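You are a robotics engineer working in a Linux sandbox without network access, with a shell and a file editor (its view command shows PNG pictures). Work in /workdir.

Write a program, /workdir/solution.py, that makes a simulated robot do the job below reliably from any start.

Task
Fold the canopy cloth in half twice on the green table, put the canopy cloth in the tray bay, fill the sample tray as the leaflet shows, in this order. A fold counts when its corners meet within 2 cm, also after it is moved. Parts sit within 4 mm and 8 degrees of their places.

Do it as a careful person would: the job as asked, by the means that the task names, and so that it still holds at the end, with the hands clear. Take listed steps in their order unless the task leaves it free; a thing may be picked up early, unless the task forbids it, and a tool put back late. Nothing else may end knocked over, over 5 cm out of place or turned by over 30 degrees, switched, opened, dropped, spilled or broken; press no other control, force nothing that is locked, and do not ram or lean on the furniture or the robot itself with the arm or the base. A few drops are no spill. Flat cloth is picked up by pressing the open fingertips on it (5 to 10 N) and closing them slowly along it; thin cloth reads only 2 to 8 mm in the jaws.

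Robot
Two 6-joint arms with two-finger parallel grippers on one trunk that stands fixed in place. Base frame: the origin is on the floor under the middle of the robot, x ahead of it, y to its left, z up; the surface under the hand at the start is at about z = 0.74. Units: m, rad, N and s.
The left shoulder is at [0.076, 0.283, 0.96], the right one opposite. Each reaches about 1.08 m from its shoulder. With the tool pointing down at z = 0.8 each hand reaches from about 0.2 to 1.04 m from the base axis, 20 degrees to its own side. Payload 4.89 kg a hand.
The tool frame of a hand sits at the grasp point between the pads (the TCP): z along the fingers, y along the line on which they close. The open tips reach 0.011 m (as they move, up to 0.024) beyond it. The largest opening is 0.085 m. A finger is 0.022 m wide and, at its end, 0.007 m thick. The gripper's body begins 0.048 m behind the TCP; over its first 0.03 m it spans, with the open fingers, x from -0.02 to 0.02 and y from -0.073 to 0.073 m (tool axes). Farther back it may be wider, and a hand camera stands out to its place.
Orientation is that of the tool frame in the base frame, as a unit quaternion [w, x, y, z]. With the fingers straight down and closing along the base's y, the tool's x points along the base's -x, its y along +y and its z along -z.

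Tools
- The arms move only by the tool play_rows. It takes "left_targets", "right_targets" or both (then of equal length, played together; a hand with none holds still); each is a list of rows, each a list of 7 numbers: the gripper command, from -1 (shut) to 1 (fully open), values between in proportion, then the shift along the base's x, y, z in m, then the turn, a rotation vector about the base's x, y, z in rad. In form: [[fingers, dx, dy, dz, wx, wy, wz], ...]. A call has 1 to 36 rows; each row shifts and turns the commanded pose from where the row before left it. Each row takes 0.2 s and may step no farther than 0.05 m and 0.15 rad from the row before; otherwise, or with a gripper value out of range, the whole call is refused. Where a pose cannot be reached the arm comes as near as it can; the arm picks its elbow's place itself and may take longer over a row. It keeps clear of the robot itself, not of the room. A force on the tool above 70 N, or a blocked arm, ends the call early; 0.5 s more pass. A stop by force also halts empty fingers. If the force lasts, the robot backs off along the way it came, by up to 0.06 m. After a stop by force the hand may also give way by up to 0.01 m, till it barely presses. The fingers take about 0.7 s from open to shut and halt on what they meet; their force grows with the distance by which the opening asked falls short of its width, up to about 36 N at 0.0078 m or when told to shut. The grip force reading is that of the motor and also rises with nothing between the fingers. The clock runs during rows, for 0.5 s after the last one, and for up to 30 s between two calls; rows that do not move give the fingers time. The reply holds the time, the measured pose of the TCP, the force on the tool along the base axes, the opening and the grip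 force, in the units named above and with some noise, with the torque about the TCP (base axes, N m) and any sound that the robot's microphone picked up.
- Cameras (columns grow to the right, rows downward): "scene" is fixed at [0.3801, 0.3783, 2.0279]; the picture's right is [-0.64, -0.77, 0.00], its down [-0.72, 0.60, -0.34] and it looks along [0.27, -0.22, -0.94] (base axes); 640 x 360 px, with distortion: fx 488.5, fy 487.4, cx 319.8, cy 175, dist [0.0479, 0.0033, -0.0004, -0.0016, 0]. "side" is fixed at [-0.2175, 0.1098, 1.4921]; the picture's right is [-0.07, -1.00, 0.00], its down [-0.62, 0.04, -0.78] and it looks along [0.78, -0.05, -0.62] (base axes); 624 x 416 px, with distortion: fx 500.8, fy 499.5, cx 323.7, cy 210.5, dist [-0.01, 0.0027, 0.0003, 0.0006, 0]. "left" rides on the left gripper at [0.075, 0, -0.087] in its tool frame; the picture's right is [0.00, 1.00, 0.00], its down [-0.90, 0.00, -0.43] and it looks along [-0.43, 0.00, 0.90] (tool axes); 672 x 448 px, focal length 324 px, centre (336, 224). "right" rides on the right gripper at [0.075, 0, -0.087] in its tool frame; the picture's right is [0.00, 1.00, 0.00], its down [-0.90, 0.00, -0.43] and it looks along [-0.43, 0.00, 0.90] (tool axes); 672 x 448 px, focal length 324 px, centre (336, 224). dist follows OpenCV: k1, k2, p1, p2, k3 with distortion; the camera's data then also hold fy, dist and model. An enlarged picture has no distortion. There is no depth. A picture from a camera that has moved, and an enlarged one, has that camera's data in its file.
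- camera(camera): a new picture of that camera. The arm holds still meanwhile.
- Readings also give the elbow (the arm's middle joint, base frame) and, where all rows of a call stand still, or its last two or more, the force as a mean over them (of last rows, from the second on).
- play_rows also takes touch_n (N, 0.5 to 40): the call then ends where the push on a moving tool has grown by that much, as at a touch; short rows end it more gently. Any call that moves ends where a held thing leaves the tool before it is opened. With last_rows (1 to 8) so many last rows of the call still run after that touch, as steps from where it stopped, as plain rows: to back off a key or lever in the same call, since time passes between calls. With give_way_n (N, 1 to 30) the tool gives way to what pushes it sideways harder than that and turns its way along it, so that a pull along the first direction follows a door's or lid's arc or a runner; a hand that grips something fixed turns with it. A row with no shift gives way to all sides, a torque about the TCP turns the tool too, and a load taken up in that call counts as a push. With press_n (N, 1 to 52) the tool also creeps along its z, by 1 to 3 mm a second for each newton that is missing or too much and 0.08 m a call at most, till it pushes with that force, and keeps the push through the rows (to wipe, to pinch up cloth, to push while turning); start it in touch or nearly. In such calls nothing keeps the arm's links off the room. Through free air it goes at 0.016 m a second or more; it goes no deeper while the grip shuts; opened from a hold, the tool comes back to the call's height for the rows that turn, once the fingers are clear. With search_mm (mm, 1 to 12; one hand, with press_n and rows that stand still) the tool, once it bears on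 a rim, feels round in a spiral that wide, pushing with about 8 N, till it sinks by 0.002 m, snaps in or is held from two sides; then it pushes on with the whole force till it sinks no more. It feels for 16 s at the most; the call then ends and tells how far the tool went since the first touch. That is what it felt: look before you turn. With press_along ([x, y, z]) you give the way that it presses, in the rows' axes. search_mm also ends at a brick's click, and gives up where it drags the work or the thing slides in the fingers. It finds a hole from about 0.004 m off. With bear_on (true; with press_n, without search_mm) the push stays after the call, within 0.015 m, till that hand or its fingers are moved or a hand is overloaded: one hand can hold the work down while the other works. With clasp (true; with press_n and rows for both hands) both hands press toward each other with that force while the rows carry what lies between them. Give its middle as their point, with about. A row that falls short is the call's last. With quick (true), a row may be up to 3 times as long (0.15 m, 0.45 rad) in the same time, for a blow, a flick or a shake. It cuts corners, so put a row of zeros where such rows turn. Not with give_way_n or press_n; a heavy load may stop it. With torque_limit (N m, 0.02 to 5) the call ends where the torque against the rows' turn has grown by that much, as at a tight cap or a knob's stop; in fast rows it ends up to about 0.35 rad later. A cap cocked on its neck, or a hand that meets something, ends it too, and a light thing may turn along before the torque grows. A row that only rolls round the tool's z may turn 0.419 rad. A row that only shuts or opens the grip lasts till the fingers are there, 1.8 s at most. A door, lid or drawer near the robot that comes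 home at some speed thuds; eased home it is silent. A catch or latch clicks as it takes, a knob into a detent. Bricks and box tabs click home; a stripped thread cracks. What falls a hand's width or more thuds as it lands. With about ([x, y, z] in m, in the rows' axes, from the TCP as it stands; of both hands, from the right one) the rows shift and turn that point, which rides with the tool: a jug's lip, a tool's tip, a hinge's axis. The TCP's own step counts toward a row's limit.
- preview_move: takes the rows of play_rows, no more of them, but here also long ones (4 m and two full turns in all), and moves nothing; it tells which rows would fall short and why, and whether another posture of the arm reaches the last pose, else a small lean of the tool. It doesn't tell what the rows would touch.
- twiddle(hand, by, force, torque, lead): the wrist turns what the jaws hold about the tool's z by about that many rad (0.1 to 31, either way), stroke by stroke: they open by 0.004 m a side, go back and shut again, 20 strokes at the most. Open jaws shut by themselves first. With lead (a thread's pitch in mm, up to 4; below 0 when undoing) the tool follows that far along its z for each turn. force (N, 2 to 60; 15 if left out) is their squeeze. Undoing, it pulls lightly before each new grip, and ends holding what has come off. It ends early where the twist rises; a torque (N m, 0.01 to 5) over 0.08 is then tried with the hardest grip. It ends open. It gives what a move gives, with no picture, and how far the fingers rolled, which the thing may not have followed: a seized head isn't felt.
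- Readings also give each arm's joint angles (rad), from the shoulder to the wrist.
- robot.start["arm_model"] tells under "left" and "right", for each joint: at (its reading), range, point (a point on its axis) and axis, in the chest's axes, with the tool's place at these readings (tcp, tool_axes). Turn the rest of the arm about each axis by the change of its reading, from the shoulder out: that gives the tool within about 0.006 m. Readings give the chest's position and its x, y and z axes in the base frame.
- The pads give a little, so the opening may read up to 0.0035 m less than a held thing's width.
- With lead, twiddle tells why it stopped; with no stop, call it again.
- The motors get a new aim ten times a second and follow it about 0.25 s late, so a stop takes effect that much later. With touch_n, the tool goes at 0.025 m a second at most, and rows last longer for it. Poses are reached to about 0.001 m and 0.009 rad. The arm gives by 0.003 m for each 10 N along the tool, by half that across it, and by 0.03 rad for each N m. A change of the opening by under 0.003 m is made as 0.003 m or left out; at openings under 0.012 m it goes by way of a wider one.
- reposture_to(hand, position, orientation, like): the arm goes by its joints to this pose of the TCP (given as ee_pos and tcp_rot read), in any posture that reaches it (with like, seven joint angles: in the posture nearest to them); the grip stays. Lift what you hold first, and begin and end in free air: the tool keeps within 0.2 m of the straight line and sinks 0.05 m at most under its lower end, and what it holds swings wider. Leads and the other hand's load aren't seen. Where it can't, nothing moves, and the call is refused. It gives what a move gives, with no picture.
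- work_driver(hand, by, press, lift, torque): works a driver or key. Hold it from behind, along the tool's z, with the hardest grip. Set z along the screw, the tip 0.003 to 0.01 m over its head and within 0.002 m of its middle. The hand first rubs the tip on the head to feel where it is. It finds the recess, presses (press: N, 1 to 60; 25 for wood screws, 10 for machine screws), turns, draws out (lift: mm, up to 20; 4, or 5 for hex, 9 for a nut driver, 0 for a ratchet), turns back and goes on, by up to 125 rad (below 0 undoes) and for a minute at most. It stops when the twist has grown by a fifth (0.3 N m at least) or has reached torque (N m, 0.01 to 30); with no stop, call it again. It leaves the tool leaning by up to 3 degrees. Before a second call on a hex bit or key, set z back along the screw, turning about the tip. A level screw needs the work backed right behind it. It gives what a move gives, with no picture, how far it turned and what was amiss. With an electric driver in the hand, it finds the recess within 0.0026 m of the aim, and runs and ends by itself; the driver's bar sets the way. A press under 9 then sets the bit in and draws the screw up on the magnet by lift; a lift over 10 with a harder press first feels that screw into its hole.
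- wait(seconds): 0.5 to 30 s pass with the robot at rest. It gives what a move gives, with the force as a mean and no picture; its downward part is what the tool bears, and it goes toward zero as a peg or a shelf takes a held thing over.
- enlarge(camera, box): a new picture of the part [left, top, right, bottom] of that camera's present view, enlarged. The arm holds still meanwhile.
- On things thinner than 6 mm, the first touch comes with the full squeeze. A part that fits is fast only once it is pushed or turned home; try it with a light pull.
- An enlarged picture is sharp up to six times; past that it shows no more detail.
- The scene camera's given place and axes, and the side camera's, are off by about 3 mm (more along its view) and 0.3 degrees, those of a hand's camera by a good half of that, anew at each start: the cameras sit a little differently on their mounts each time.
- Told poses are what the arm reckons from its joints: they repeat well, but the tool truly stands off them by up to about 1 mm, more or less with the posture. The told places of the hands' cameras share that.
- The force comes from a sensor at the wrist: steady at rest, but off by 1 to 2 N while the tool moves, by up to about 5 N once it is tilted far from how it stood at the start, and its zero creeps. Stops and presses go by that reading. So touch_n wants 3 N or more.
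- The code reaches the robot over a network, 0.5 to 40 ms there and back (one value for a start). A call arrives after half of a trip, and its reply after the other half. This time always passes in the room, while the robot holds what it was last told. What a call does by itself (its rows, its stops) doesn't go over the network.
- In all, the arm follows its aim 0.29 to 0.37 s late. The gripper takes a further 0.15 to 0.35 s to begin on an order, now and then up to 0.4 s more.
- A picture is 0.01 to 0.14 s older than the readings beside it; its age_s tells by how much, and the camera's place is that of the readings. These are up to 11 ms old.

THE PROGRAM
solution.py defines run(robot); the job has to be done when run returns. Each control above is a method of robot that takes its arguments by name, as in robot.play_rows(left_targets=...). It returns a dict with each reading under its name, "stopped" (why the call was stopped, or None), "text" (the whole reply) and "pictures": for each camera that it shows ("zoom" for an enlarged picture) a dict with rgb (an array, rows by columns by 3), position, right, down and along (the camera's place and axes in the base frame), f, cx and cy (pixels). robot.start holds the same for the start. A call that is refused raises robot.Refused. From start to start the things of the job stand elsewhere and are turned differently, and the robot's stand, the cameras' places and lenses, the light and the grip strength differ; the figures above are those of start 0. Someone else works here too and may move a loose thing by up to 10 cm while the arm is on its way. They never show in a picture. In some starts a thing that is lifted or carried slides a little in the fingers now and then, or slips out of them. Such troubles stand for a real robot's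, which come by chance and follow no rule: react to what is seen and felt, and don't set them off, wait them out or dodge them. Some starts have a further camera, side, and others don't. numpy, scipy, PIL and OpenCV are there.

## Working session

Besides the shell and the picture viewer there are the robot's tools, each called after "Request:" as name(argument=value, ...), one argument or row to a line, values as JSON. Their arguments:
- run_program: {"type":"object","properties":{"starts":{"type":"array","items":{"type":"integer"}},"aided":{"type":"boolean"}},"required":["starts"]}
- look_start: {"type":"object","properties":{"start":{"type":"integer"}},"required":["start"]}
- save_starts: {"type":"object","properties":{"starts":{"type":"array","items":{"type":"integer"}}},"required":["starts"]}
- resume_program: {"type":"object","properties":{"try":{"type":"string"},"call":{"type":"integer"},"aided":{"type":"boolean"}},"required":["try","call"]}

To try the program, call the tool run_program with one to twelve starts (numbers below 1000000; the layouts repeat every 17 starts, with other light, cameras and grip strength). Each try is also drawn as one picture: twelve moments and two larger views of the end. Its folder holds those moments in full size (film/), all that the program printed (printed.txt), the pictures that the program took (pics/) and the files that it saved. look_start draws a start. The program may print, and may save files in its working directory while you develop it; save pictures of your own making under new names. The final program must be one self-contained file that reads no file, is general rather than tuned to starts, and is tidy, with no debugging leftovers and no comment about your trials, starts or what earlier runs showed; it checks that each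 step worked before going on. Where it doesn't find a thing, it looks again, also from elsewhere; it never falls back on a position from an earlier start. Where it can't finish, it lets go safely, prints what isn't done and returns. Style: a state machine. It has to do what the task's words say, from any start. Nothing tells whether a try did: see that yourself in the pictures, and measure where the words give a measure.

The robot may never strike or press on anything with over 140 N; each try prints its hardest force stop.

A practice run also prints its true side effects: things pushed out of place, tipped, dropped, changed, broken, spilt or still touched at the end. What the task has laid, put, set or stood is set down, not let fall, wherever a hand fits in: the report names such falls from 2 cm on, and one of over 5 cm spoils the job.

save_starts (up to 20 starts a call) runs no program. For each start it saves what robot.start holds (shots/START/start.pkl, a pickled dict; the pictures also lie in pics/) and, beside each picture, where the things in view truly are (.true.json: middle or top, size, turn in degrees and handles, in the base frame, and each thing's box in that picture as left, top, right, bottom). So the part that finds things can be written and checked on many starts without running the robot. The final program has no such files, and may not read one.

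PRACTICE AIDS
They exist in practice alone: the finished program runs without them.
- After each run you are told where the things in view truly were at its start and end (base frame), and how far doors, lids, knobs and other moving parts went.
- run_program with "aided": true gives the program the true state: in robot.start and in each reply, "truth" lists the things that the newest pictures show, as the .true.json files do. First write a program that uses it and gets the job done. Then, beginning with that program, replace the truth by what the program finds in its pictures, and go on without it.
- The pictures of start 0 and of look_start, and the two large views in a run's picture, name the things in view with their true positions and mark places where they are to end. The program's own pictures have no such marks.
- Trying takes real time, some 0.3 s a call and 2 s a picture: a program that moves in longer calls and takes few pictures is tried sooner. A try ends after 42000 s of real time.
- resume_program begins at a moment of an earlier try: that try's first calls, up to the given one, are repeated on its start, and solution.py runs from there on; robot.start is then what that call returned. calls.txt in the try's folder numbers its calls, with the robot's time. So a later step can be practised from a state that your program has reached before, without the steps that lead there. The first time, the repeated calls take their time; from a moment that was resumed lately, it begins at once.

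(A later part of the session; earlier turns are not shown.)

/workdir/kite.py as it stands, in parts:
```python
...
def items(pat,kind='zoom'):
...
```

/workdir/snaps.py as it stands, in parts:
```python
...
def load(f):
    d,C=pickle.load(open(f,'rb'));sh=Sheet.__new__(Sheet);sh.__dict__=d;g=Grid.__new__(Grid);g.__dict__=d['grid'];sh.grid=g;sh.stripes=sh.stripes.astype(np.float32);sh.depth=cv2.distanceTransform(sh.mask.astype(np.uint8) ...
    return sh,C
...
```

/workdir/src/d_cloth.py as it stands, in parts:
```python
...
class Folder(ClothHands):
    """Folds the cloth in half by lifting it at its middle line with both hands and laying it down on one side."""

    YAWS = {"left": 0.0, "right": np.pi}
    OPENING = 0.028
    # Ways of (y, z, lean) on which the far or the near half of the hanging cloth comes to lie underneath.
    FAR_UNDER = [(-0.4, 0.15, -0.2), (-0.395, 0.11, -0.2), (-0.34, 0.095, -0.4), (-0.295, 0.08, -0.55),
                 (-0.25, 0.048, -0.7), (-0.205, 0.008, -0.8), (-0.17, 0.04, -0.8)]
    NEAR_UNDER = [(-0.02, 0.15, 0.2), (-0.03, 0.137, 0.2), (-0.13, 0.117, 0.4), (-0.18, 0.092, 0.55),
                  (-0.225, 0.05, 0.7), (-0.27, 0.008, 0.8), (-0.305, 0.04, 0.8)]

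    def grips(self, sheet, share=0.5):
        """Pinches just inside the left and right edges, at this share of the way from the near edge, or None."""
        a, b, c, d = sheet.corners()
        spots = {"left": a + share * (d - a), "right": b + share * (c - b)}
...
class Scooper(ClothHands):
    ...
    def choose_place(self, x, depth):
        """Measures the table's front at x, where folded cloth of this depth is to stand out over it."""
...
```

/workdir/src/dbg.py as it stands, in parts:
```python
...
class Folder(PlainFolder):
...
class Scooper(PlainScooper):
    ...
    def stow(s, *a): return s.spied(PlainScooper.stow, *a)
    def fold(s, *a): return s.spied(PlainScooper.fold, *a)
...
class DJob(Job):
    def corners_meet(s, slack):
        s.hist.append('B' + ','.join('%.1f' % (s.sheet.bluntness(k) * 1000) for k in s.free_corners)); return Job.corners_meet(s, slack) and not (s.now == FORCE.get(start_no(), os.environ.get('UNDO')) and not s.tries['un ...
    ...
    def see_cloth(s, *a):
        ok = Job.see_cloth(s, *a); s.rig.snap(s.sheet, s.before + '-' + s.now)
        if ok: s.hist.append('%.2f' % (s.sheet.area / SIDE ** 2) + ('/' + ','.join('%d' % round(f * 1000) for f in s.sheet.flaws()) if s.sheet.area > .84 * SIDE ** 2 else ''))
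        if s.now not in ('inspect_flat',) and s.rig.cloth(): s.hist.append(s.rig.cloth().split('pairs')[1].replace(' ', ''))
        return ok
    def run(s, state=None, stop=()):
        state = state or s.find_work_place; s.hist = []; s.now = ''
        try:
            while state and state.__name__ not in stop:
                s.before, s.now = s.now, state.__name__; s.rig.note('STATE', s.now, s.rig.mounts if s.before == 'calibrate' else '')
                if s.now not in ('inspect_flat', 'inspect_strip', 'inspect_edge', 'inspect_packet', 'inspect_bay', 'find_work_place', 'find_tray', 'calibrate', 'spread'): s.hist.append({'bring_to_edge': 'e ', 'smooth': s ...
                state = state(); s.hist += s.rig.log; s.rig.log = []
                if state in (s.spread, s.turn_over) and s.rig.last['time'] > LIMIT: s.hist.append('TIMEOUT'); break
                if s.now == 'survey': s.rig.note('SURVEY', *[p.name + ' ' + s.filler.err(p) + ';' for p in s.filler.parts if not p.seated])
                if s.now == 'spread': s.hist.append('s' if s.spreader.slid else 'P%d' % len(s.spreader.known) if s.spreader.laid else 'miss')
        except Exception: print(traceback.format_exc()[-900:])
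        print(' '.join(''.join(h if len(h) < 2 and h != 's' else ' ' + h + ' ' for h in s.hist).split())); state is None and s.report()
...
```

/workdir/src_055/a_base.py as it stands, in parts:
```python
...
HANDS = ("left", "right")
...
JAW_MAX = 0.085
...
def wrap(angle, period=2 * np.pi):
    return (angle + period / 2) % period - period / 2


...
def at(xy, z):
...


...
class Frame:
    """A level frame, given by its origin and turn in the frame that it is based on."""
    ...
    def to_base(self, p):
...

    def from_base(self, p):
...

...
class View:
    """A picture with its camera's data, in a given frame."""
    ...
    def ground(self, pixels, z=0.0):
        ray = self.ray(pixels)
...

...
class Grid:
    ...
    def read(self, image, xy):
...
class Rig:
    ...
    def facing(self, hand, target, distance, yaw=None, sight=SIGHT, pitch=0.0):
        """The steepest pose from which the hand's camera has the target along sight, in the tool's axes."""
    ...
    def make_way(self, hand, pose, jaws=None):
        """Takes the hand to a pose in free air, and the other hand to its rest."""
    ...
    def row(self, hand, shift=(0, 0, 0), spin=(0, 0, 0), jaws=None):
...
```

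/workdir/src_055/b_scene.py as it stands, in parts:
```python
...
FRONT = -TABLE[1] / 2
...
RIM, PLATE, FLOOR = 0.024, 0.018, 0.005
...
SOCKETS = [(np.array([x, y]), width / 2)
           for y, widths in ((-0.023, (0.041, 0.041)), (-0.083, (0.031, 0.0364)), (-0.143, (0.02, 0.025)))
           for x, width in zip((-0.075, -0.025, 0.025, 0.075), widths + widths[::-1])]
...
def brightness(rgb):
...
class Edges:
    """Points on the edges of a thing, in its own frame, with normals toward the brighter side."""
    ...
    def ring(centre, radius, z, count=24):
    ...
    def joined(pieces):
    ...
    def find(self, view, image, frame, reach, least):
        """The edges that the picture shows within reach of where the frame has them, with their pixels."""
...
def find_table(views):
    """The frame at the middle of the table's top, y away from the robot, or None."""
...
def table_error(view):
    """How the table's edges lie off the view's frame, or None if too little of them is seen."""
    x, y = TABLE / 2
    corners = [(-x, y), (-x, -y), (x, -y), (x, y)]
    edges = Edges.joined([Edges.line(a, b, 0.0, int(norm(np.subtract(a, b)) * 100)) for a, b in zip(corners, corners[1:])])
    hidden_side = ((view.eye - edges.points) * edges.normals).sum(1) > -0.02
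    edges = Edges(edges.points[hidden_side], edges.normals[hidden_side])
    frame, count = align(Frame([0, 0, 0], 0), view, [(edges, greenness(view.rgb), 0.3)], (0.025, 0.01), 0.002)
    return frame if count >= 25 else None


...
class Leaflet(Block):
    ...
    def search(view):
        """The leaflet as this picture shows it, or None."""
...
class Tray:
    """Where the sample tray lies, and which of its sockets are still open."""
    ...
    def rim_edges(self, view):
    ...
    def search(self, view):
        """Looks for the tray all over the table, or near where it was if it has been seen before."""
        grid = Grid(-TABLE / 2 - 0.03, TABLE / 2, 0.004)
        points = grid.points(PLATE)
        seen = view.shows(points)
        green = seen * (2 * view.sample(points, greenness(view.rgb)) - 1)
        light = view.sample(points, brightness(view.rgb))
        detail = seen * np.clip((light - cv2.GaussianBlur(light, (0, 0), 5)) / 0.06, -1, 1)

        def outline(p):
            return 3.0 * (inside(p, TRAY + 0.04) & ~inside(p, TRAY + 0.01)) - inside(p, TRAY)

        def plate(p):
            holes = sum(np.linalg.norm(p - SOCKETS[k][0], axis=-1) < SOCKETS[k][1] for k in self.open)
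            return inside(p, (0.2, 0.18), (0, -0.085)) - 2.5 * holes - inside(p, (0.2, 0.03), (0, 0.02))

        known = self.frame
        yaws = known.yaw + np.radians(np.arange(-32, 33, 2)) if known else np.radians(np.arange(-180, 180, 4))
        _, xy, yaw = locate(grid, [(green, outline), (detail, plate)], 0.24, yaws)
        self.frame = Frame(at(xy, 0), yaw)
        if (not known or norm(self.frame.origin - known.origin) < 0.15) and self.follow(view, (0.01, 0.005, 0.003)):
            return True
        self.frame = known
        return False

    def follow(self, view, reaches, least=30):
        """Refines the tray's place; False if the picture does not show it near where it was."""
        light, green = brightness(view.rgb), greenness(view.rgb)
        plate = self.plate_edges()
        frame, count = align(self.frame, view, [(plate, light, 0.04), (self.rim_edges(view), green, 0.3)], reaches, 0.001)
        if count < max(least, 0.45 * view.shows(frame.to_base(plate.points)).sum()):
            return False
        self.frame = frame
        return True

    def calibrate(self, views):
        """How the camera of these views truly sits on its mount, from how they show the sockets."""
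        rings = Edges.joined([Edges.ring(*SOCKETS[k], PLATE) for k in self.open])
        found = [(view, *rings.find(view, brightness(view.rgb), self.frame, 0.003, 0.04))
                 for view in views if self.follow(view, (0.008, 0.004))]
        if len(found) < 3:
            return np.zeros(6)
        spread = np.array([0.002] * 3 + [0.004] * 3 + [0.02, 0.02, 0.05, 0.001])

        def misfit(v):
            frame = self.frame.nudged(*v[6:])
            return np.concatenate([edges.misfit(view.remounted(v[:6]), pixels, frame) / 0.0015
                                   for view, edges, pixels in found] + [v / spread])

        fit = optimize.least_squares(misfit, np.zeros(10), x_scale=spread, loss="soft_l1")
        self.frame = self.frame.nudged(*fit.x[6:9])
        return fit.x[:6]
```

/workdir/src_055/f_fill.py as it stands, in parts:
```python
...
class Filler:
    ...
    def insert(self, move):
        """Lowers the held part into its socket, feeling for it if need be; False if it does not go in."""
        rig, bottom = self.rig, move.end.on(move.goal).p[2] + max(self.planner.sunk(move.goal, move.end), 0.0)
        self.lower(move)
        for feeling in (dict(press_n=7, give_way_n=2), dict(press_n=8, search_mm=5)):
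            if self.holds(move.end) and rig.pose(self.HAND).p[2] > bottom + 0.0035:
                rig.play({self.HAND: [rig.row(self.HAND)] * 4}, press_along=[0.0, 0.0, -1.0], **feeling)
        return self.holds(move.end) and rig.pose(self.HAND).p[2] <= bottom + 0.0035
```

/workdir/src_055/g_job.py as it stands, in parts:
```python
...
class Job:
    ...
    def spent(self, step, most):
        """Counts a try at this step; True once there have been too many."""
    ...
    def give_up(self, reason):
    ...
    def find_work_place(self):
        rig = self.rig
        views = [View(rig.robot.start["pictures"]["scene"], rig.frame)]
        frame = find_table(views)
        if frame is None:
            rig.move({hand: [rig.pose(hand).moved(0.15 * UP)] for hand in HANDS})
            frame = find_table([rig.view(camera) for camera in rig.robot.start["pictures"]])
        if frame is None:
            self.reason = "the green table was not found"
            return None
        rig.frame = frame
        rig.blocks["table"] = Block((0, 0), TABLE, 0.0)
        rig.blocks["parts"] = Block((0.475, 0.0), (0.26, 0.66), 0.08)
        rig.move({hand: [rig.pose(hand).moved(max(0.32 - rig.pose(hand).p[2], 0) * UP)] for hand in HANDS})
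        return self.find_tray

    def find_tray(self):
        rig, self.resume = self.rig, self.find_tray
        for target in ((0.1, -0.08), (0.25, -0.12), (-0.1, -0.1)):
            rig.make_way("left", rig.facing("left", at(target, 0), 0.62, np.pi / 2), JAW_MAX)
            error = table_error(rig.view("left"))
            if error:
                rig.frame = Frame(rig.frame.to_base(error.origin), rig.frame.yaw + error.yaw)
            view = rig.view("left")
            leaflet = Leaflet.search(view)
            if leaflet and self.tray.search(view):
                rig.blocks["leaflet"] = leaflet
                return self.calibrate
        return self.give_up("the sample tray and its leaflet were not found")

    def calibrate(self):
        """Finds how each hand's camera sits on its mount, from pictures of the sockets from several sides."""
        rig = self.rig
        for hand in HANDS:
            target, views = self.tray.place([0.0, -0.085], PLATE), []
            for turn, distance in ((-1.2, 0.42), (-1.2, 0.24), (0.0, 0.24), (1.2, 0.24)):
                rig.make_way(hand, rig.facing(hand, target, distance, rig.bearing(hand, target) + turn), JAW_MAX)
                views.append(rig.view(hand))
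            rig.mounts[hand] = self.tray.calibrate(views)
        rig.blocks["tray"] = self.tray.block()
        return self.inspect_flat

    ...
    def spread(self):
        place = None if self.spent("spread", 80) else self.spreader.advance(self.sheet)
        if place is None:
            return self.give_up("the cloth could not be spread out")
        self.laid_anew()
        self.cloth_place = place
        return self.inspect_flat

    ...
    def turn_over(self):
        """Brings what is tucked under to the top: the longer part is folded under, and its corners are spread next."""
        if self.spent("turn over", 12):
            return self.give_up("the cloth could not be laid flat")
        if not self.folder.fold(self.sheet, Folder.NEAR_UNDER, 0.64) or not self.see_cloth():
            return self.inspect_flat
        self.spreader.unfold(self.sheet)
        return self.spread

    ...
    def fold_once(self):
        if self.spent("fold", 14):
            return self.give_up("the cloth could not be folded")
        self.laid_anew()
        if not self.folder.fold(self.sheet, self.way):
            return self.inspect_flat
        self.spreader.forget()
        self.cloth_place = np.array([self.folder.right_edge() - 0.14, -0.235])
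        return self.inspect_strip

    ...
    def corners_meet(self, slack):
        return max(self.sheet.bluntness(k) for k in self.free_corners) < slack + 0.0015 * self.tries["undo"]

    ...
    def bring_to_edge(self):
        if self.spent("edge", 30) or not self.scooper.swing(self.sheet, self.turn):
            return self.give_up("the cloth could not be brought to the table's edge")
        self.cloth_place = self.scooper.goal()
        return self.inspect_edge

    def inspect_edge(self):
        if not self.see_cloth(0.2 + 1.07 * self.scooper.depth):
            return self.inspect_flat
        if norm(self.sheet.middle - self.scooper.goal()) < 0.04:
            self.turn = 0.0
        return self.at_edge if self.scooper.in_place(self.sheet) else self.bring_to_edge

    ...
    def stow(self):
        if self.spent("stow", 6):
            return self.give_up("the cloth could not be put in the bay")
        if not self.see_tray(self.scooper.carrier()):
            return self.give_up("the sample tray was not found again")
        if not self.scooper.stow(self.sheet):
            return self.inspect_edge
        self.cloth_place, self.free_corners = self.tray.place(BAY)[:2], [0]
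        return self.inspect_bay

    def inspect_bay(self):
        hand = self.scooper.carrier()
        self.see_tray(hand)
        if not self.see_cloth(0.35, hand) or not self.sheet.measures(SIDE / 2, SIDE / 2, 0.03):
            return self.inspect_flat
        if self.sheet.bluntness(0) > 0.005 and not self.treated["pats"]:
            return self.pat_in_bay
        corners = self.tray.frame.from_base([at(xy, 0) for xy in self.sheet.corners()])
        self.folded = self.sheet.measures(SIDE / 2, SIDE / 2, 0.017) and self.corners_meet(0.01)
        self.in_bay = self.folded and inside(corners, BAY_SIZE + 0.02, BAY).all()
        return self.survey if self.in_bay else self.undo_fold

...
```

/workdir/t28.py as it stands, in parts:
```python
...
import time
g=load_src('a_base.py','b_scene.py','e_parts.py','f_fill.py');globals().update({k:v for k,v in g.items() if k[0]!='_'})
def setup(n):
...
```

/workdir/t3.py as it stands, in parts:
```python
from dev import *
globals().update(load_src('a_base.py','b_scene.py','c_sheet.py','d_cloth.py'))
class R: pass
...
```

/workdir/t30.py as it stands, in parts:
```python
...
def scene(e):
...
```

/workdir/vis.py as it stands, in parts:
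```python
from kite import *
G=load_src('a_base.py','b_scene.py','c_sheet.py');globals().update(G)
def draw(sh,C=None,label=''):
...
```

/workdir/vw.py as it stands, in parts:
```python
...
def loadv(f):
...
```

```bash
cd /workdir; cat src/e_parts.py
```

```text
# ---------------------------------------------------------------- seeing the parts

class Kind:
    """A sort of part, made of convex pieces of (height, radius) in mm.

    Upright, the fingertips go down to hold; toppled, it is taken at its waist.
    It looks the same after a turn by period, or after any turn if that is None.
    """

    def __init__(self, pieces, hold, waist, period=None):
        self.pieces = [np.vstack([Edges.ring((0, 0), r, z, 32).points for z, r in piece]) / 1000 for piece in pieces]
        self.z, self.r = np.vstack(pieces).T / 1000
        self.height, self.radius = self.z[-1], self.r.max()
        self.hold, self.waist, self.period = hold, waist, period
        self.width = 2 * max(np.interp(hold, self.z, self.r), self.r[self.z >= hold].max())
        self.skin = np.vstack([Edges.ring((0, 0), np.interp(z, self.z, self.r), z, 12).points
                               for z in np.union1d(self.z, np.linspace(0, self.height, 8))])


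KINDS = {
    "handle": Kind([[(0, 20), (76, 20), (78, 18.8)]], 0.055, 0.03, 2 * np.pi),
    "runner": Kind([[(0, 14), (2, 15), (7, 15), (12, 10)], [(14, 9), (41, 9)], [(42, 11.2), (45, 11.2)]], 0.028, 0.023, np.pi / 4),
    "knob": Kind([[(0, 17.3), (18, 18), (25, 17.4), (31, 13.7), (36, 7.5), (38, 1)]], 0.01, 0.016),
    "ferrule": Kind([[(0, 9), (3, 9.4), (12, 9.5), (25, 8.7), (40, 7), (55, 5)]], 0.009, 0.016),
    "finial": Kind([[(0, 12), (17, 12), (22, 11), (26, 8.3), (29, 4.3), (30, 1)]], 0.007, 0.013),
}

# Bounds of log(red / green), log(blue / green) and log(brightness), each less that of the table.
COLOURS = {
    "red": [(0.9, 3.0), (-0.4, 0.5), (-3.0, 0.2)],
    "black": [(-0.25, 0.35), (-0.25, 0.5), (-4.0, -0.9)],
    "blue": [(-1.0, 0.1), (0.55, 2.0), (-2.0, 0.3)],
    "yellow": [(0.25, 0.7), (-3.0, -0.6), (-1.2, 0.5)],
    "white": [(0.1, 0.4), (0.05, 0.42), (-0.6, 2.0)],
    "brown": [(0.35, 0.8), (-0.4, 0.28), (-1.6, 0.2)],
    "pink": [(0.5, 0.95), (0.33, 0.8), (-0.6, 1.0)],
    "gold": [(0.1, 0.7), (-3.0, -0.5), (-1.8, 0.3)],
    "silver": [(0.1, 0.4), (0.05, 0.45), (-0.7, 2.0)],
    "teal": [(-1.5, -0.2), (0.1, 0.55), (-1.2, 0.4)],
}

# The leaflet's steps: each part with its socket. The handles' buttons face the tray's label.
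LEAFLET = [("red", "handle", 0), ("black", "handle", 1), ("blue", "handle", 2), ("yellow", "handle", 3),
           ("black", "runner", 4), ("white", "runner", 7), ("brown", "knob", 5), ("pink", "knob", 6),
           ("brown", "ferrule", 8), ("gold", "ferrule", 11), ("silver", "finial", 9), ("teal", "finial", 10)]
BUTTON_HEADING = -np.pi / 2

# Half of the wire clip on a handle's top, whose closed end points to the button.
CLIP = np.array([(8.5, 0), (7.5, 4), (4.5, 6.5), (1, 7.3), (-3.5, 6.5), (-6.5, 4.7), (-8.3, 3), (-10.3, 4.5)]) / 1000


class Tints:
    """What a view shows: where the table or the tray's plate is bare, and where something strange covers them."""

    def __init__(self, view, tray, things=()):
        self.view, self.plate = view.without(things), Block(tray.frame.origin, TRAY, PLATE, tray.frame.yaw)
        self.shades = np.sqrt(cv2.GaussianBlur(view.rgb.astype(np.float32), (0, 0), 1.0) / 255)
        green, colours = greenness(view.rgb), log_colours(view.rgb, 0.7)
        pixels = np.stack(np.meshgrid(np.arange(view.width), np.arange(view.height)), -1)
        if (green > 0.7).mean() > 0.05:
            tray.table_colour = np.median(colours[green > 0.7], 0)
        red, mid, blue = (colours - tray.table_colour).transpose(2, 0, 1)
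        self.values = np.stack([red - mid, blue - mid, (red + mid + blue) / 3], -1)
        plate, vague = self._on_tray(tray, pixels)
        on_table = inside(view.ground(pixels), TABLE - 0.008) & (view.ray(pixels)[..., 2] < 0)
        self.judged = (on_table & ~vague | (green > 0.7)).astype(np.float32)
        self.bare = np.maximum(green * (self.values[..., 2] > -1.0), plate) * self.judged
        self.strange = self.judged - self.bare

    def _on_tray(self, tray, pixels):
        """The pixels that show the bare plate, and those of the tray on which a part would not stand out."""
        spots = tray.frame.from_base(self.view.ground(pixels, PLATE))[..., :2]
        over = inside(spots, TRAY + 0.008) | inside(tray.frame.from_base(self.view.ground(pixels)), TRAY + 0.004)
        label = inside(spots, (0.103, 0.018), (0, -0.171))
        plain = inside(spots, (0.186, 0.172), (0, -0.086)) & ~label
        for centre, radius in SOCKETS:
            plain[over] &= np.linalg.norm(spots[over] - centre, axis=-1) > radius + 0.002
        sample = self.values[plain & (self.view.free > 0)]
        off = self.values - (np.median(sample, 0) if len(sample) > 200 else [0.25, 0.28, -0.2])
        tint = np.hypot(off[..., 0], off[..., 1])
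        clear = (tint > 0.3 + 0.25 * label) | (off[..., 2] > 0.3) & ~label
        cloth = (spots[..., 1] > -0.005) & (off[..., 1] - off[..., 0] > 0.15)
        return plain & (tint < 0.2) & (np.abs(off[..., 2] + 0.25) < 0.55), over & (cloth | ~plain & ~clear)

    def match(self, colour):
        low, high = np.array(COLOURS[colour], np.float32).T
        return cv2.inRange(self.values, low, high) / np.float32(255) * self.strange

    def strange_area(self, centre, reach):
        """How much of the table around centre is covered by something unknown."""
        grid = Grid(centre[:2] - reach, centre[:2] + reach, 0.002)
        points = grid.points()
        covered = self.view.shows(points) & (self.view.sample(points, self.strange) > 0.7) & inside(points, TABLE - 0.03)
        return ndimage.binary_opening(covered, iterations=2).sum() * grid.step ** 2


class Part:
    """One of the samples: where its foot is, if that is known, where its axis points, and how it is turned."""

    SLIDING, TUMBLING = np.array([1, 1, 0, 0, 0]), np.ones(5)

    def __init__(self, colour, kind, socket):
        self.name, self.colour, self.kind, self.socket = f"{colour} {kind}", colour, KINDS[kind], socket
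        self.foot, self.axes, self.turn = None, np.eye(3), None
        self.seated = self.doubtful = False
        self.not_at = []

    def placed(self, points):
        return self.foot + np.asarray(points) @ self.axes.T

    def points(self):
        return self.placed(self.kind.skin)

    def middle(self):
        return self.placed(0.45 * self.kind.height * UP)

    def tilt(self):
        return float(np.arccos(np.clip(self.axes[2, 2], -1, 1)))

    def upright(self):
        return self.tilt() < 0.2

    def block(self):
        span = self.kind.height * self.axes[:2, 2]
        return Block(self.foot[:2] + span / 2, (norm(span), 0.0), self.points()[:, 2].max(), heading(span), self.kind.radius)

    def posed(self, middle, axes):
        """A copy of the part with its middle there."""
        part = copy.copy(self)
        part.foot, part.axes, part.turn = middle - 0.45 * self.kind.height * axes[:, 2], axes, None
        return part

    def standing(self, foot):
        return self.posed(foot + 0.45 * self.kind.height * UP, np.eye(3))

    def inverted(self):
        return self.posed(self.placed(0.55 * self.kind.height * UP), self.axes * [1, -1, -1])

    def take_pose(self, other):
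        self.foot, self.axes, self.turn = other.foot, other.axes, other.turn

    # -- fitting its outline

    def _nudged(self, change):
        """A copy that is shifted, and tipped so that its ends shift by as much, about its middle."""
        spin = Rotation.from_rotvec(self.axes[:, :2] @ change[3:] / (0.5 * self.kind.height))
        return self.posed(self.middle() + change[:3], spin.as_matrix() @ self.axes)

    def _outline(self, view, spacing):
        """Points on its outline in the view, in its own axes, and their outward normals in the picture."""
        rims = []
        for piece in self.kind.pieces:
            pixels = view.pixel(self.placed(piece))
            order = cv2.convexHull(pixels.astype(np.float32), returnPoints=False)[:, 0]
            sides = pixels[np.roll(order, -1)] - pixels[order]
            lengths = np.linalg.norm(sides, axis=1) + 1e-9
            rims.append((piece[order], pixels[order], sides[:, ::-1] * [1, -1] / lengths[:, None], lengths))
        found = []
        for points, _, normals, lengths in rims:
            marks = np.interp(np.arange(0, lengths.sum(), spacing), np.cumsum([0, *lengths]), np.arange(len(lengths) + 1))
            k = marks.astype(int) % len(lengths)
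            points = points[k] + (marks % 1)[:, None] * (np.roll(points, -1, 0) - points)[k]
            pixels = view.pixel(self.placed(points))[:, None]
            outer = np.all([((pixels - corners) * out).sum(-1).max(1) > -0.3 for _, corners, out, _ in rims], 0)
            found.append(np.hstack([points, normals[k]])[outer])
        return np.hsplit(np.vstack(found), [3])

    def _probe(self, tints, cover, reach):
        """Across each point of its outline, how well the edge would fit at 81 steps; and the steps per change of pose."""
        view = tints.view
        scale = view.focal[0] / max((self.middle() - view.eye) @ view.axes[2], 0.05)
        points, normals = self._outline(view, 0.0015 * scale)
        pixels, step = view.pixel(self.placed(points)), scale * reach / 28
        probes = (pixels[:, None] + step * np.arange(-40, 41)[:, None] * normals[:, None]).astype(np.float32)
        shades, cover, free = (cv2.remap(image, probes, None, cv2.INTER_LINEAR) for image in (tints.shades, cover, view.free))
        blur = max(0.8, 1.0 / step)
        slope = np.linalg.norm(ndimage.gaussian_filter1d(shades, blur, 1, order=1), axis=-1) * blur
        edge = np.clip((slope - ndimage.gaussian_filter1d(slope, 3 * blur, 1)) / 0.008 - 0.25, 0, 1)
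        edge = ndimage.gaussian_filter1d(ndimage.maximum_filter1d(edge, 5, 1), 1.5, 1)
        band = int(np.clip(0.003 * scale / step, 4, 12))
        region = ndimage.correlate1d(cover, [1 / band] * band + [0] + [-1 / band] * band, 1)
        seen = ndimage.minimum_filter1d(free, 9, 1) * (tints.plate.gap(self.placed(points)) > 0)[:, None]
        moves = [((view.pixel(self._nudged(1e-4 * way).placed(points)) - pixels) * normals).sum(1) for way in np.eye(5)]
        return seen * (edge + 0.6 * region) / 1.6, seen[:, 40], np.array(moves) / (1e-4 * step)

    def fitted(self, sights, reaches, freedom):
        """A copy of the part whose outline fits these (Tints, cover) best, near its pose; and how well, 1 at best."""
        part, score, chance = self, 0.0, np.random.default_rng(0)
        sights = [(tints, cover) for tints, cover in sights if tints.view.frames(self.points())]
        for reach in reaches if sights else ():
            merits, seen, moves = zip(*[part._probe(tints, cover, reach) for tints, cover in sights])
            merits, seen, moves = np.vstack(merits), np.concatenate(seen), np.hstack(moves)
            best, spread = np.zeros(5), 0.35 * reach * freedom
            for _ in range(4):
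                changes = np.vstack([best, best + spread * chance.standard_normal((200, 5))])
                steps = np.clip(np.rint(40 + changes @ moves), 0, 80).astype(int)
                scores = merits[np.arange(len(merits)), steps].sum(1) / max(seen.sum(), 0.4 * len(seen))
                scores -= 0.02 * (np.linalg.norm(changes, axis=1) / reach) ** 2
                best, score, spread = changes[scores.argmax()], scores.max(), 0.45 * spread
            part = part._nudged(best)
        return part, float(score)

    def covers(self, sights):
        """Each of these Tints with a picture of how likely the part is what it shows."""
        return [(tints, 0.4 * tints.strange + 0.6 * tints.match(self.colour)) for tints in sights]

    # -- finding it

    def _colour_score(self, sights, grid, levels, heights):
        """For each cell, how much of the part's colour shows at these heights over it: 1 at best, under 0 if bare."""
        total, weight = 0.0, 0.0
        near, wide = 0.4 * self.kind.radius / grid.step, int(6 * (self.kind.radius + self.kind.height / 4) / grid.step)
        for tints in sights:
            layers = np.dstack([tints.match(self.colour), tints.bare, tints.judged]) * tints.view.free[..., None]
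            for z in heights:
                hits, bare, seen = tints.view.sample(grid.points() + (levels + z)[..., None] * UP, layers).transpose(2, 0, 1)
                total += cv2.GaussianBlur(hits - 0.7 * bare, (0, 0), near) - 2 * cv2.blur(hits, (wide, wide))
                weight += cv2.GaussianBlur(seen, (0, 0), near)
        return total / np.maximum(weight, len(heights))

    def find(self, sights, tray):
        """Puts the part, upright, where its colour and shape show best; False if they show nowhere."""
        grid = Grid([-0.3, FRONT], TABLE / 2, 0.003)
        points, covers = grid.points(), self.covers(sights)
        levels = PLATE * (tray.block().beside(points) < 0)
        score = np.maximum(*(self._colour_score(sights, grid, levels, heights)
                             for heights in (np.array([0.3, 0.6, 0.9]) * self.kind.height, [self.kind.radius])))
        for spot in self.not_at:
            score[np.linalg.norm(points[..., :2] - spot[:2], axis=-1) < 0.025] = 0
        found = []
        for _ in range(4):
            _, top, _, cell = cv2.minMaxLoc(score)
            if top < 0.08:
                break
            part, shape = self.standing(at(grid.place(cell), levels[cell[::-1]])).fitted(covers, (0.02, 0.01), self.SLIDING)
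            unmoved = self.foot is not None and norm((part.foot - self.foot)[:2]) < 0.01
            found.append((top + shape + 0.3 * (unmoved and top + shape > 0.55), unmoved, part))
            score[np.linalg.norm(points[..., :2] - grid.place(cell), axis=-1) < 0.025] = 0
        if not found:
            self.foot, self.doubtful, self.not_at = None, True, []
            return False
        merit, unmoved, part = max(found, key=lambda entry: entry[0])
        self.doubtful |= merit < 0.55 or self.foot is not None and not unmoved
        self.take_pose(part)
        return True

    def examine(self, sights, tray):
        """Finds how the part lies near its place from close pictures from several sides; gives how well that fits."""
        covers = self.covers(sights)
        grid = Grid(self.middle()[:2] - 0.051, self.middle()[:2] + 0.051, 0.003)
        cells = np.array([grid.points(z) for z in np.arange(0.003, 0.08, 0.003)])
        votes = sum(tints.view.sample(cells.reshape(-1, cells.shape[2], 3), (cover - 2 * tints.bare) * tints.view.free)
                    for tints, cover in covers).reshape(cells.shape[:3])
        votes = ndimage.gaussian_filter(np.maximum(votes, 0) ** 2, 0.3 * self.kind.radius / grid.step)
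        labels, _ = ndimage.label(votes >= 0.6 * votes.max())
        middle = cells[labels == labels.flat[votes.argmax()]].mean(0)
        starts = [Rotation.from_euler("yz", [tilt, 360 * k / count], degrees=True).as_matrix()
                  for tilt, count in ((0, 1), (45, 6), (90, 12), (135, 6), (180, 1)) for k in range(count)]
        parts = [self.posed(middle, axes) for axes in starts]
        for reaches, kept in (((0.014, 0.01), 7), ((0.01, 0.006, 0.004), 3), ((0.004, 0.003), 1)):
            fits = sorted((part.fitted(covers, reaches, self.TUMBLING) for part in parts), key=lambda fit: -fit[1])
            parts = [part for part, _ in fits[:kept]]
        sunk = [self.standing(tray.place(SOCKETS[k][0], FLOOR)) for k in tray.open if SOCKETS[k][1] > self.kind.radius]
        fits += [part.fitted(covers, (0.004, 0.003), self.SLIDING) for part in sunk if norm((part.foot - middle)[:2]) < 0.03]
        part, score = max(fits, key=lambda fit: fit[1])
        self.take_pose(part)
        return score

    # -- its turn

    def read_turn(self, view):
        """Reads its turn off a close picture; False if it is a handle whose top does not show there."""
        if self.kind is KINDS["runner"]:
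            self.turn = self.notch_turn(view)
        if self.kind is KINDS["handle"]:
            self.turn, shine = self.clip_turn(view)
            return shine > 0.06
        return True

    def clip_turn(self, view):
        """Where the wire clip on a handle's top points, and how clearly it shows."""
        half = np.vstack([np.linspace(a, b, 4) for a, b in zip(CLIP, CLIP[1:])])
        wire = np.vstack([half, half * [1, -1]])
        grid = Grid([-0.015] * 2, [0.015] * 2, 0.0002)
        top = cv2.GaussianBlur(view.sample(self.placed(grid.points(self.kind.height - 0.001)), brightness(view.rgb)), (0, 0), 0.8)
        top = cv2.GaussianBlur(ndimage.grey_closing(top, 11) - ndimage.grey_opening(top, 11), (0, 0), 1.5)
        shifts = Grid([-0.0024] * 2, [0.0024] * 2, 0.0003).points()[..., :2].reshape(-1, 1, 2)
        shine, turn = max((grid.read(top, shifts + turned(wire, turn)).mean(1).max(), turn)
                          for turn in np.radians(np.arange(0, 360, 1.5)))
        return turn, shine - np.median(top)

    def notch_turn(self, view):
        """Where one of the eight notches in a runner's foot points."""
        ring = Edges.ring(self.foot, 0.0138, self.foot[2] + 0.005, 192)
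        angles = np.arctan2(ring.normals[:, 1], ring.normals[:, 0])
        facing = np.clip(np.cos(angles - heading(view.eye - self.foot)) + 0.5, 0, 1)
        shade = view.sample(ring.points[None], log_colours(view.rgb, 1.0))[0].mean(-1)
        shade = (shade - ndimage.uniform_filter1d(shade, 24, mode="wrap")) * facing
        return float(np.angle(-shade @ np.exp(8j * angles))) / 8


def find_parts(parts, views, tray, things):
    """Finds the loose parts, the biggest first; what a found one covers counts no more for the others."""
    sights = [Tints(view, tray, things + [part for part in parts if part.seated]) for view in views]
    for part in sorted(parts, key=lambda part: (-part.kind.radius * part.kind.height, part.colour == "black")):
        if not part.seated and part.find(sights, tray):
            for tints in sights:
                tints.view.hide(part.middle() + 0.85 * (part.points() - part.middle()))
```

```bash
cd /workdir; grep -m3 -A14 "STATE turn_over" runs/055_start929/notes.txt | cut -c1-170 | head -48; awk '/STATE stow/{f=1} f' runs/055_start929/notes.txt | grep -m60 "" | grep "SNAP\|STATE\|FRONT" | head -12; ls runs/055_start929/ | grep "view_5[6-9]\|view_6[0-2]" | tr '\n' ' '
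```

```text
245 514 STATE turn_over 
245 514 STATE inspect_flat 
246 515 l [-109. -166.  489.] F[-0.  1. -0.] w85.2 []
247 515 TRACK True [ 228.2 -115.     0. ] -0.33
247 515 SNAP turn_over-inspect_flat  area0.96 sides [268. 277. 270. 277.] flaws [ 2. 12.  9.  9.]
247 515 STATE turn_over 
247 515 STATE inspect_flat 
248 516 l [-110. -165.  490.] F[-0.  1. -0.] w85.2 []
249 516 TRACK True [ 228. -115.    0.] -0.28
249 516 SNAP turn_over-inspect_flat  area0.95 sides [268. 277. 270. 276.] flaws [ 3. 13.  9. 11.]
249 516 STATE turn_over 
249 516 STATE inspect_flat 
250 517 l [-109. -165.  489.] F[ 0.  1. -0.] w85.2 []
251 517 TRACK True [ 228.  -114.4    0. ] -0.29
251 517 SNAP turn_over-inspect_flat  area0.96 sides [268. 277. 270. 276.] flaws [ 3. 13.  9.  9.]
251 517 STATE turn_over 
251 517 STATE inspect_flat 
252 518 l [-110. -164.  490.] F[ 0.  0. -0.] w85.2 []
253 518 TRACK True [ 227.8 -114.9    0. ] -0.27
253 518 SNAP turn_over-inspect_flat  area0.96 sides [268. 277. 270. 277.] flaws [ 2. 13.  9.  9.]
253 518 STATE square_up 
254 524 l [-197. -208.  140.] F[ 1.  0. -0.] w36.4 r [-24.  -6. 147.] F[1. 2. 2.] w35.5 []
255 525 l [-197. -208.   14.] F[0. 0. 0.] w36.4 r [-24.  -6.  21.] F[1. 2. 3.] w35.5 []
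256 527 l [-197. -207.    1.] F[0. 0. 0.] w36.4 ['touch_n']
257 528 r [-24.  -6.  10.] F[1. 3. 3.] w36.0 ['touch_n']
503 1055 STATE stow 
505 1059 FRONT -0.3369684148492814 0.14287874 0.019473627 0.00925827119499445
515 1087 STATE inspect_bay 
519 1092 SNAP stow-inspect_bay  area0.27 sides [139. 142. 150. 145.] flaws 
519 1092 STATE pat_in_bay 
524 1102 STATE inspect_bay 
528 1107 SNAP pat_in_bay-inspect_bay  area0.27 sides [139. 141. 151. 147.] flaws 
528 1107 STATE survey 
535 1115 STATE next_part 
535 1115 STATE sight_part 
541 1121 STATE pick_part 
545 1127 STATE carry_part 
view_566_right.pkl view_575_right.pkl view_576_right.pkl view_578_right.pkl view_579_right.pkl view_592_right.pkl view_593_right.pkl view_600_right.pkl view_607_right.pkl view_608_right.pkl view_610_right.pkl view_611_right.pkl view_613_right.pkl view_614_right.pkl view_621_right.pkl view_628_right.pkl view_629_right.pkl 
```

```bash
cd /workdir; python vw.py 3 0.8 $(ls runs/055_start929/view_{48[0-9],49[0-9],50[3-7],519,528}_*.pkl 2>/dev/null | tail -7 | sed 3d)
```

```text
(no output)
```

View /workdir/tmp/a.png

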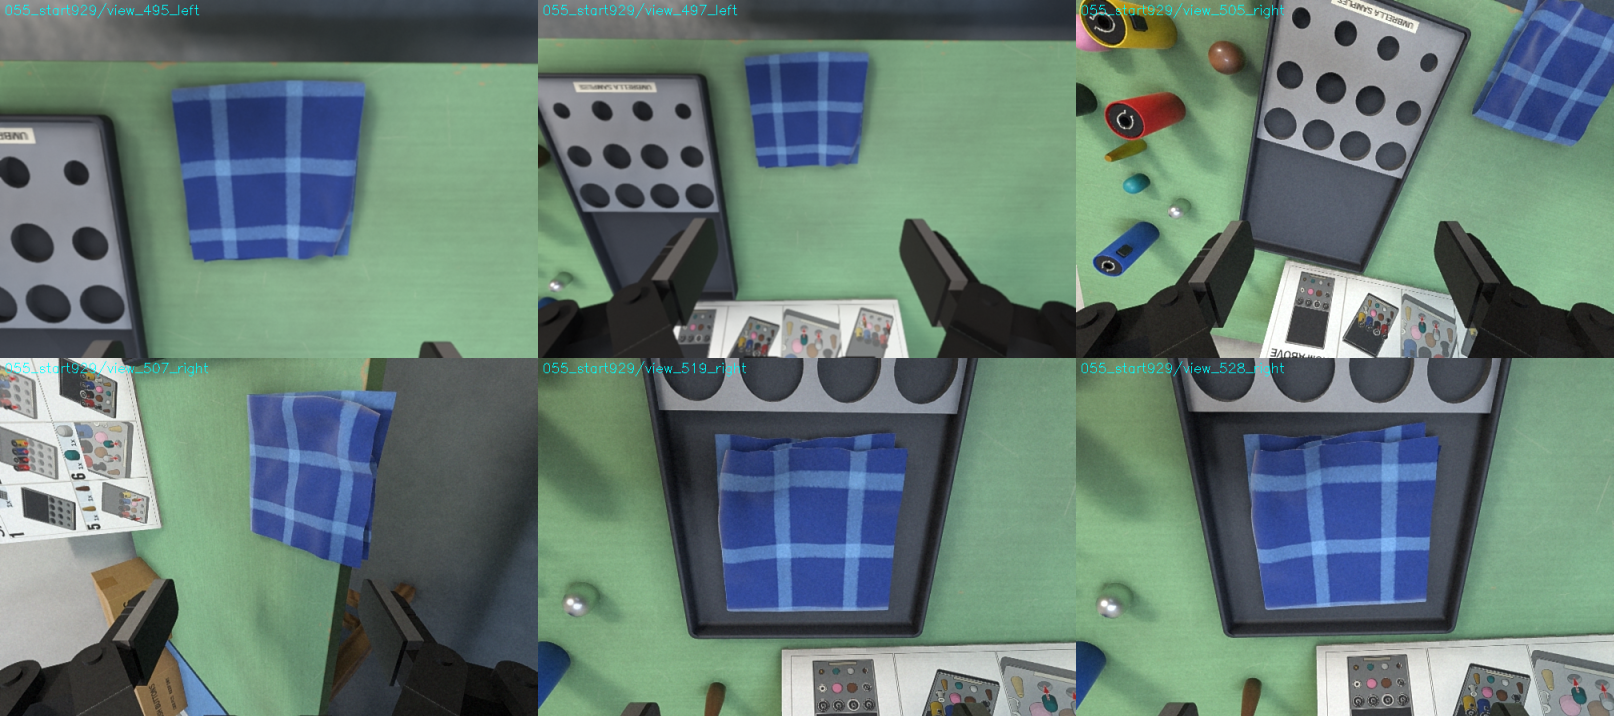

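```bash
cd /workdir; cat > t56.py <<'E'
from vis import *
import glob,json
from PIL import Image
TB={}
for l in range(17):
    f=glob.glob('shots/%d/pics/*scene.true.json'%l)+glob.glob('shots/%d/*scene*.true.json'%l)
    J=json.load(open(f[0]));J=J if isinstance(J,list) else J.get('things',J)
    t=[t for t in J if t['name']=='green table'][0];TB[l]=Frame(t['top'],np.radians(t['yaw']))
pickle.dump({l:(f.origin,f.yaw) for l,f in TB.items()},open('tmp/tables.pkl','wb'))
fs={int(f.split('start')[1].split('/')[0].split('_')[0]):f for f in glob.glob('runs/*/pics/000_scene.png') if 'call' not in f and '05[34]' not in f}
fs.update({int(f.split('/')[1]):f for f in glob.glob('shots/*/pics/*scene.png')})
E=[]
for s,f in sorted(fs.items()):
    d=json.load(open(f[:-3]+'json'));d['rgb']=np.array(Image.open(f).convert('RGB'))
    fr=find_table([View(d,Frame([0,0,0],0))]);T=TB[s%17]
    E.append((s,*(T.from_base(fr.origin)[:2]*1000),np.degrees(wrap(fr.yaw-T.yaw))))
E=np.array(E);print(len(E),E[:,1:].mean(0),E[:,1:].std(0));print(E[(np.abs(E[:,1:3]).max(1)>12)|(np.abs(E[:,3])>.9)].round(1))
E
time python t56.py
```

```text
103 [ 1.469 -3.666  0.121] [5.319 5.918 0.485]
[[  2.    6.   -4.    1. ]
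 [  3.    7.8  -2.1   1. ]
 [ 10.   14.   -4.    0. ]
 [ 17.    2.1  -7.8   1. ]
 [417.   -3.5 -13.4   1. ]
 [422.   -3.5  -2.1   1. ]
 [511.   -3.5 -13.4   0.5]
 [526.    7.8 -13.4   1. ]
 [613.    2.1  -7.8   1. ]
 [619.    2.1  -7.8   1. ]
 [621.    7.8 -13.4   1. ]
 [626.    2.1   3.5   1. ]
 [717.    2.1 -19.1   0.5]
 [723.   -3.5  -2.1   1. ]
 [728.    7.8  -2.1   1. ]
 [824.    2.1   3.5  -1. ]
 [831.   -3.5 -13.4   0.5]
 [918.   -9.2 -19.1   0.5]
 [920.   -2.  -20.    0. ]]
real	0m33.959s
user	0m33.232s
sys	0m0.619s
```

```bash
cd /workdir; cat > ed.py <<'E'
def sub(p,*pairs):
    p='/workdir/src/'+p;s=open(p).read()
    for a,b in zip(pairs[::2],pairs[1::2]):
        assert s.count(a)==1,(s.count(a),a)
        s=s.replace(a,b)
    open(p,'w').write(s)
E
python - <<'E'
from ed import sub
sub('b_scene.py',
'''(0.025, 0.01), 0.002)
    return frame if count >= 25 else None''','''(0.04, 0.015, 0.008), 0.002)
    return frame if count >= 25 else None''',
'''self.follow(view, (0.01, 0.005, 0.003)):''','''self.follow(view, (0.01, 0.005, 0.003), tolerance=0.002):''',
'''    def follow(self, view, reaches, least=30):''','''    def follow(self, view, reaches, least=30, tolerance=0.001):''',
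'''(self.rim_edges(view), green, 0.3)], reaches, 0.001)''','''(self.rim_edges(view), green, 0.3)], reaches, tolerance)''',
'''from how they show the sockets."""
        rings = Edges.joined([Edges.ring(*SOCKETS[k], PLATE) for k in self.open])
        found = [(view, *rings.find(view, brightness(view.rgb), self.frame, 0.003, 0.04))
                 for view in views if self.follow(view, (0.008, 0.004))]
        if len(found) < 3:
            return np.zeros(6)
''','''from how they show the sockets, or None."""
        rings = Edges.joined([Edges.ring(*SOCKETS[k], PLATE) for k in self.open])
        found = [(view, *rings.find(view, brightness(view.rgb), self.frame, 0.004, 0.04))
                 for view in views if self.follow(view, (0.01, 0.005), tolerance=0.003) or self.search(view)]
        if len(found) < 3:
            return None
''')
sub('f_fill.py',
'''        for feeling in (dict(press_n=7, give_way_n=2), dict(press_n=8, search_mm=5)):''','''        for rows, feeling in ((12, dict(press_n=7, give_way_n=2)), (4, dict(press_n=8, search_mm=5))):''',
'''[rig.row(self.HAND)] * 4}, press_along''','''[rig.row(self.HAND)] * rows}, press_along''')
sub('g_job.py',
'''for hand in HANDS})
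        return self.find_tray

    def find_tray(self):
''','''for hand in HANDS})
        return self.find_front

    def fit_frame(self, target, distance):
        """Looks at the table there and sets the frame by those of its edges that show; False if none does."""
        rig = self.rig
        rig.make_way("left", rig.facing("left", at(target, 0), distance, np.pi / 2), JAW_MAX)
        error = table_error(rig.view("left"))
        if error:
            rig.frame = Frame(rig.frame.to_base(error.origin), rig.frame.yaw + error.yaw)
        return bool(error)

    def find_front(self):
        self.resume = self.find_front
        if any(self.fit_frame((x, FRONT + 0.065), 0.35) for x in (0.0, -0.15, 0.15)):
            return self.find_tray
        return self.give_up("the table's front edge was not found")

    def find_tray(self):
''',
'''            rig.make_way("left", rig.facing("left", at(target, 0), 0.62, np.pi / 2), JAW_MAX)
            error = table_error(rig.view("left"))
            if error:
                rig.frame = Frame(rig.frame.to_base(error.origin), rig.frame.yaw + error.yaw)
''','''            self.fit_frame(target, 0.62)
''',
'''            rig.mounts[hand] = self.tray.calibrate(views)
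''','''            error = self.tray.calibrate(views)
            if error is None:
                return self.give_up("the sockets did not show clearly") if self.spent("calibrate", 2) else self.find_tray
            rig.mounts[hand] += error
''',
'''self.spent("spread", 80)''','''self.spent("spread", 240)''',
'''        if self.spent("turn over", 12):
            return self.give_up("the cloth could not be laid flat")
        if not self.folder.fold(self.sheet, Folder.NEAR_UNDER, 0.64) or not self.see_cloth():
''','''        if not self.folder.grips(self.sheet, Folder.UNEVEN):
            return self.centre
        if self.spent("turn over", 20):
            return self.give_up("the cloth could not be laid flat")
        if not self.folder.fold(self.sheet, Folder.NEAR_UNDER, Folder.UNEVEN) or not self.see_cloth():
''',
'''< slack + 0.0015 * self.tries["undo"]''','''< slack + 0.001 * max(self.tries["undo"] - 2, 0)''',
'''        if self.spent("fold", 14):
            return self.give_up("the cloth could not be folded")''','''        if self.spent("fold", 30):
            return self.give_up("the cloth could not be folded")''',
'''        if self.spent("fold", 14):
            return self.give_up("the cloth could not be folded a second time")
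        if not self.scooper.fold(self.sheet):
            return self.inspect_edge
''','''        if self.spent("fold", 30):
            return self.give_up("the cloth could not be folded a second time")
        if not self.scooper.fold(self.sheet):
            return self.measure_edge
''',
'''    def inspect_edge(self):
''','''    def measure_edge(self):
        self.scooper.choose_place(self.scooper.x, self.scooper.depth)
        return self.inspect_edge

    def inspect_edge(self):
''',
'''self.spent("edge", 30)''','''self.spent("edge", 60)''',
'''self.spent("stow", 6)''','''self.spent("stow", 10)''',
'''        if not self.scooper.stow(self.sheet):
            return self.inspect_edge''','''        if not self.scooper.stow(self.sheet):
            return self.measure_edge''',
'''0.017) and self.corners_meet(0.01)''','''0.017) and self.corners_meet(0.009)''')
sub('d_cloth.py','''    OPENING = 0.028
''','''    OPENING = 0.028
    UNEVEN = 0.64
''')
sub('dbg.py',"'find_work_place', 'find_tray',","'find_work_place', 'find_front', 'find_tray',")
E
cat > t55.py <<'E'
from vw import *
import glob
for s in map(int,sys.argv[1:]):
  for hand in('left','right'):
    fs=sorted(glob.glob('runs/055_start%d/view_0[012]*_%s.pkl'%(s,hand)));fs=[f for f in fs if int(f.split('view_')[1][:3])<=21]
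    V=[loadv(f)[0] for f in fs]
    if hand=='left':
        tr=Tray();tr.search(V[1]);V=V[2:6]
    print(s if hand=='left' else '',(tr.calibrate(V)*1000).round(1),end=' ')
  N=open('runs/055_start%d/notes.txt'%s).read().split('\n');n=int([l for l in N if 'STATE bring_to_edge' in l][0].split()[0])
  e=table_error(loadv('runs/055_start%d/view_%03d_left.pkl'%(s,n))[0]);print(e and ((e.origin*1000).round(1),round(np.degrees(e.yaw),2)))
E
python t55.py $(seq 918 929)
```

```text
918 [-0.2  2.3  0.9 -3.4  0.1  0.3]  [-1.   0.4 -1.6 -3.2  0.1 -0.1] None
919 [ 0.7  0.8  0.7 -2.8 -3.  -0.6]  [ 1.5  0.2 -5.6  0.9 -0.4  0.1] None
920 [ 1.8  1.1  0.6 -1.6 -0.1 -0.2]  [ 2.3  0.7 -1.9 -2.7  0.5  0.2] None
921 [ 1.1  0.1 -0.2 -5.3  3.5  0.4]  [-1.2 -0.1 -3.8  1.3 -6.5 -0.5] None
922 [ 1.1  1.5 -1.8 -1.6  2.   0.5]  [ 0.7 -0.  -4.6 -1.2 -2.7 -1. ] None
923 [ 0.9  0.2  0.5  1.7 -1.9 -0.5]  [-0.1  0.4 -1.5  1.5  2.4  0.6] None
924 [-0.5 -0.2  0.8  1.1 -2.5  0.2]  [ 2.9 -0.5  0.9 -1.2  3.7  0.4] None
925 [ 1.2  1.2  0.7 -1.4 -2.2 -0.4]  [-0.8  2.  -2.6  0.1 -2.  -0.9] None
926 [ 2.4  2.1  1.7 -2.9 -0.7  0. ]  [ 2.1  0.7 -0.2 -0.   2.3  0.4] None
927 [ 0.4  0.1 -0.1  2.1 -1.8 -0.2]  [ 2.2 -1.5 -1.7  1.3  1.4  0.6] None
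928 [ 3.  -1.   0.2  0.1 -0.8 -0.6]  [ 0.3  0.1 -1.5 -3.1  1.7  0.1] None
929 [ 0.3  1.9  0.6 -2.7  2.4  1.1]  [ 1.2 -1.  -0.9 -0.6  2.2  0.6] None
```

```bash
cd /workdir; cat > t57.py <<'E'
from vw import *
import glob
for s in range(918,930):
  N=open('runs/055_start%d/notes.txt'%s).read().split('\n');n=int([l for l in N if 'STATE bring_to_edge' in l][0].split()[0])
  v=loadv('runs/055_start%d/view_%03d_left.pkl'%(s,n))[0];top=v.ground([336,2])[1];v.eye=v.eye+[0,-.02,0]
  e=table_error(v);print(s,round(top,3),e and ((e.origin*1000).round(1)+[0,20,0],round(np.degrees(e.yaw),2)))
E
python t57.py; ./build.sh a_base.py b_scene.py c_sheet.py d_cloth.py e_parts.py f_fill.py g_job.py dbg.py;  python fake2.py 0 2 4 5 6 | cut -c1-300; head -12 tmp/notes.txt
```

```text
918 -0.37 (array([ 1.1, 19.5,  0. ]), np.float64(0.09))
919 -0.372 (array([0. , 7.8, 0. ]), np.float64(0.01))
920 -0.371 (array([ 0., 20.,  0.]), np.float64(-0.05))
921 -0.372 (array([0. , 3.8, 0. ]), np.float64(-0.08))
922 -0.373 (array([-0.1, -4. ,  0. ]), np.float64(-0.26))
923 -0.373 (array([-0.1, -9.1,  0. ]), np.float64(-0.21))
924 -0.373 (array([ 0. , -4.1,  0. ]), np.float64(-0.03))
925 -0.37 (array([0. , 1.8, 0. ]), np.float64(-0.16))
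926 -0.37 (array([0. , 2.5, 0. ]), np.float64(0.01))
927 -0.373 (array([-0.1, -4.1,  0. ]), np.float64(-0.28))
928 -0.373 (array([0. , 4.6, 0. ]), np.float64(-0.06))
929 -0.37 (array([-0.1,  3.4,  0. ]), np.float64(-0.23))
start 0
0.66 s 0.66 s 0.99/2,1,0,1 P2 0.99/2,1,0,2 h3=0.2(0) fold_once 0.50 B1.1,1.6 e 0.49 fold_again 0.24 pat_packet 0.25 B0.7 e 0.24 stow 0.25 B1.3
242 s 134 calls {'tray': [0.12, -0.3]}
start 2
0.66 s 0.66 s 0.99/2,1,1,1 P2 0.99/1,1,1,1 h3=0.2(0) fold_once 0.49 B1.1,1.1 e 0.49 fold_again 0.24 pat_packet 0.25 B0.8 e 0.24 stow 0.25 B2.1
250 s 138 calls {'tray': [0.12, -0.3]}
start 4
0.66 s 0.66 s 0.99/2,1,0,1 P2 0.99/2,1,0,1 h3=0.2(0) fold_once 0.50 B1.3,1.1 e 0.49 fold_again 0.25 pat_packet 0.25 B1.0 e 0.24 stow 0.25 B1.3
248 s 137 calls {'tray': [0.12, -0.3]}
start 5
   unreachable spread left [-0.163 -0.043  0.038] [ 0.98   1.846 -0.908]
   unreachable spread left [-0.163 -0.043  0.029] [ 0.98   1.86  -0.908]
0.66 s 0.66 s 0.99/1,1,1,1 P2 0.99/2,1,1,1 h3=0.1(0) fold_once 0.49 B1.1,1.5 e 0.49 fold_again 0.24 pat_packet 0.25 B0.8 e 0.24 stow 0.25 B1.3
244 s 134 calls {'tray': [0.12, -0.3]}
start 6
0.66 s 0.66 s 0.99/2,1,1,2 P2 0.99/1,1,1,2 h3=-0.0(0) fold_once 0.49 B1.0,1.1 e 0.49 fold_again 0.25 pat_packet 0.25 B1.1 e 0.24 stow 0.25 B1.3
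251 s 138 calls {'tray': [0.12, -0.3]}
0 0 STATE find_work_place 
1 1 l [ -25. -388.  308.] F[0. 0. 0.] w85.0 r [ 477. -424.  308.] F[0. 0. 0.] w85.0 []
1 1   ! 
1 1 STATE find_front 
2 2 l [   0. -263.  245.] F[0. 0. 0.] w85.0 r [ 553. -411.  312.] F[0. 0. 0.] w85.0 []
2 2   ! 
3 2 STATE find_tray 
4 4 l [  53. -233.  487.] F[0. 0. 0.] w85.0 []
4 4   ! 
6 4 STATE calibrate 
7 8 l [ 198. -242.  329.] F[0. 0. 0.] w85.0 []
7 8   ! 
```

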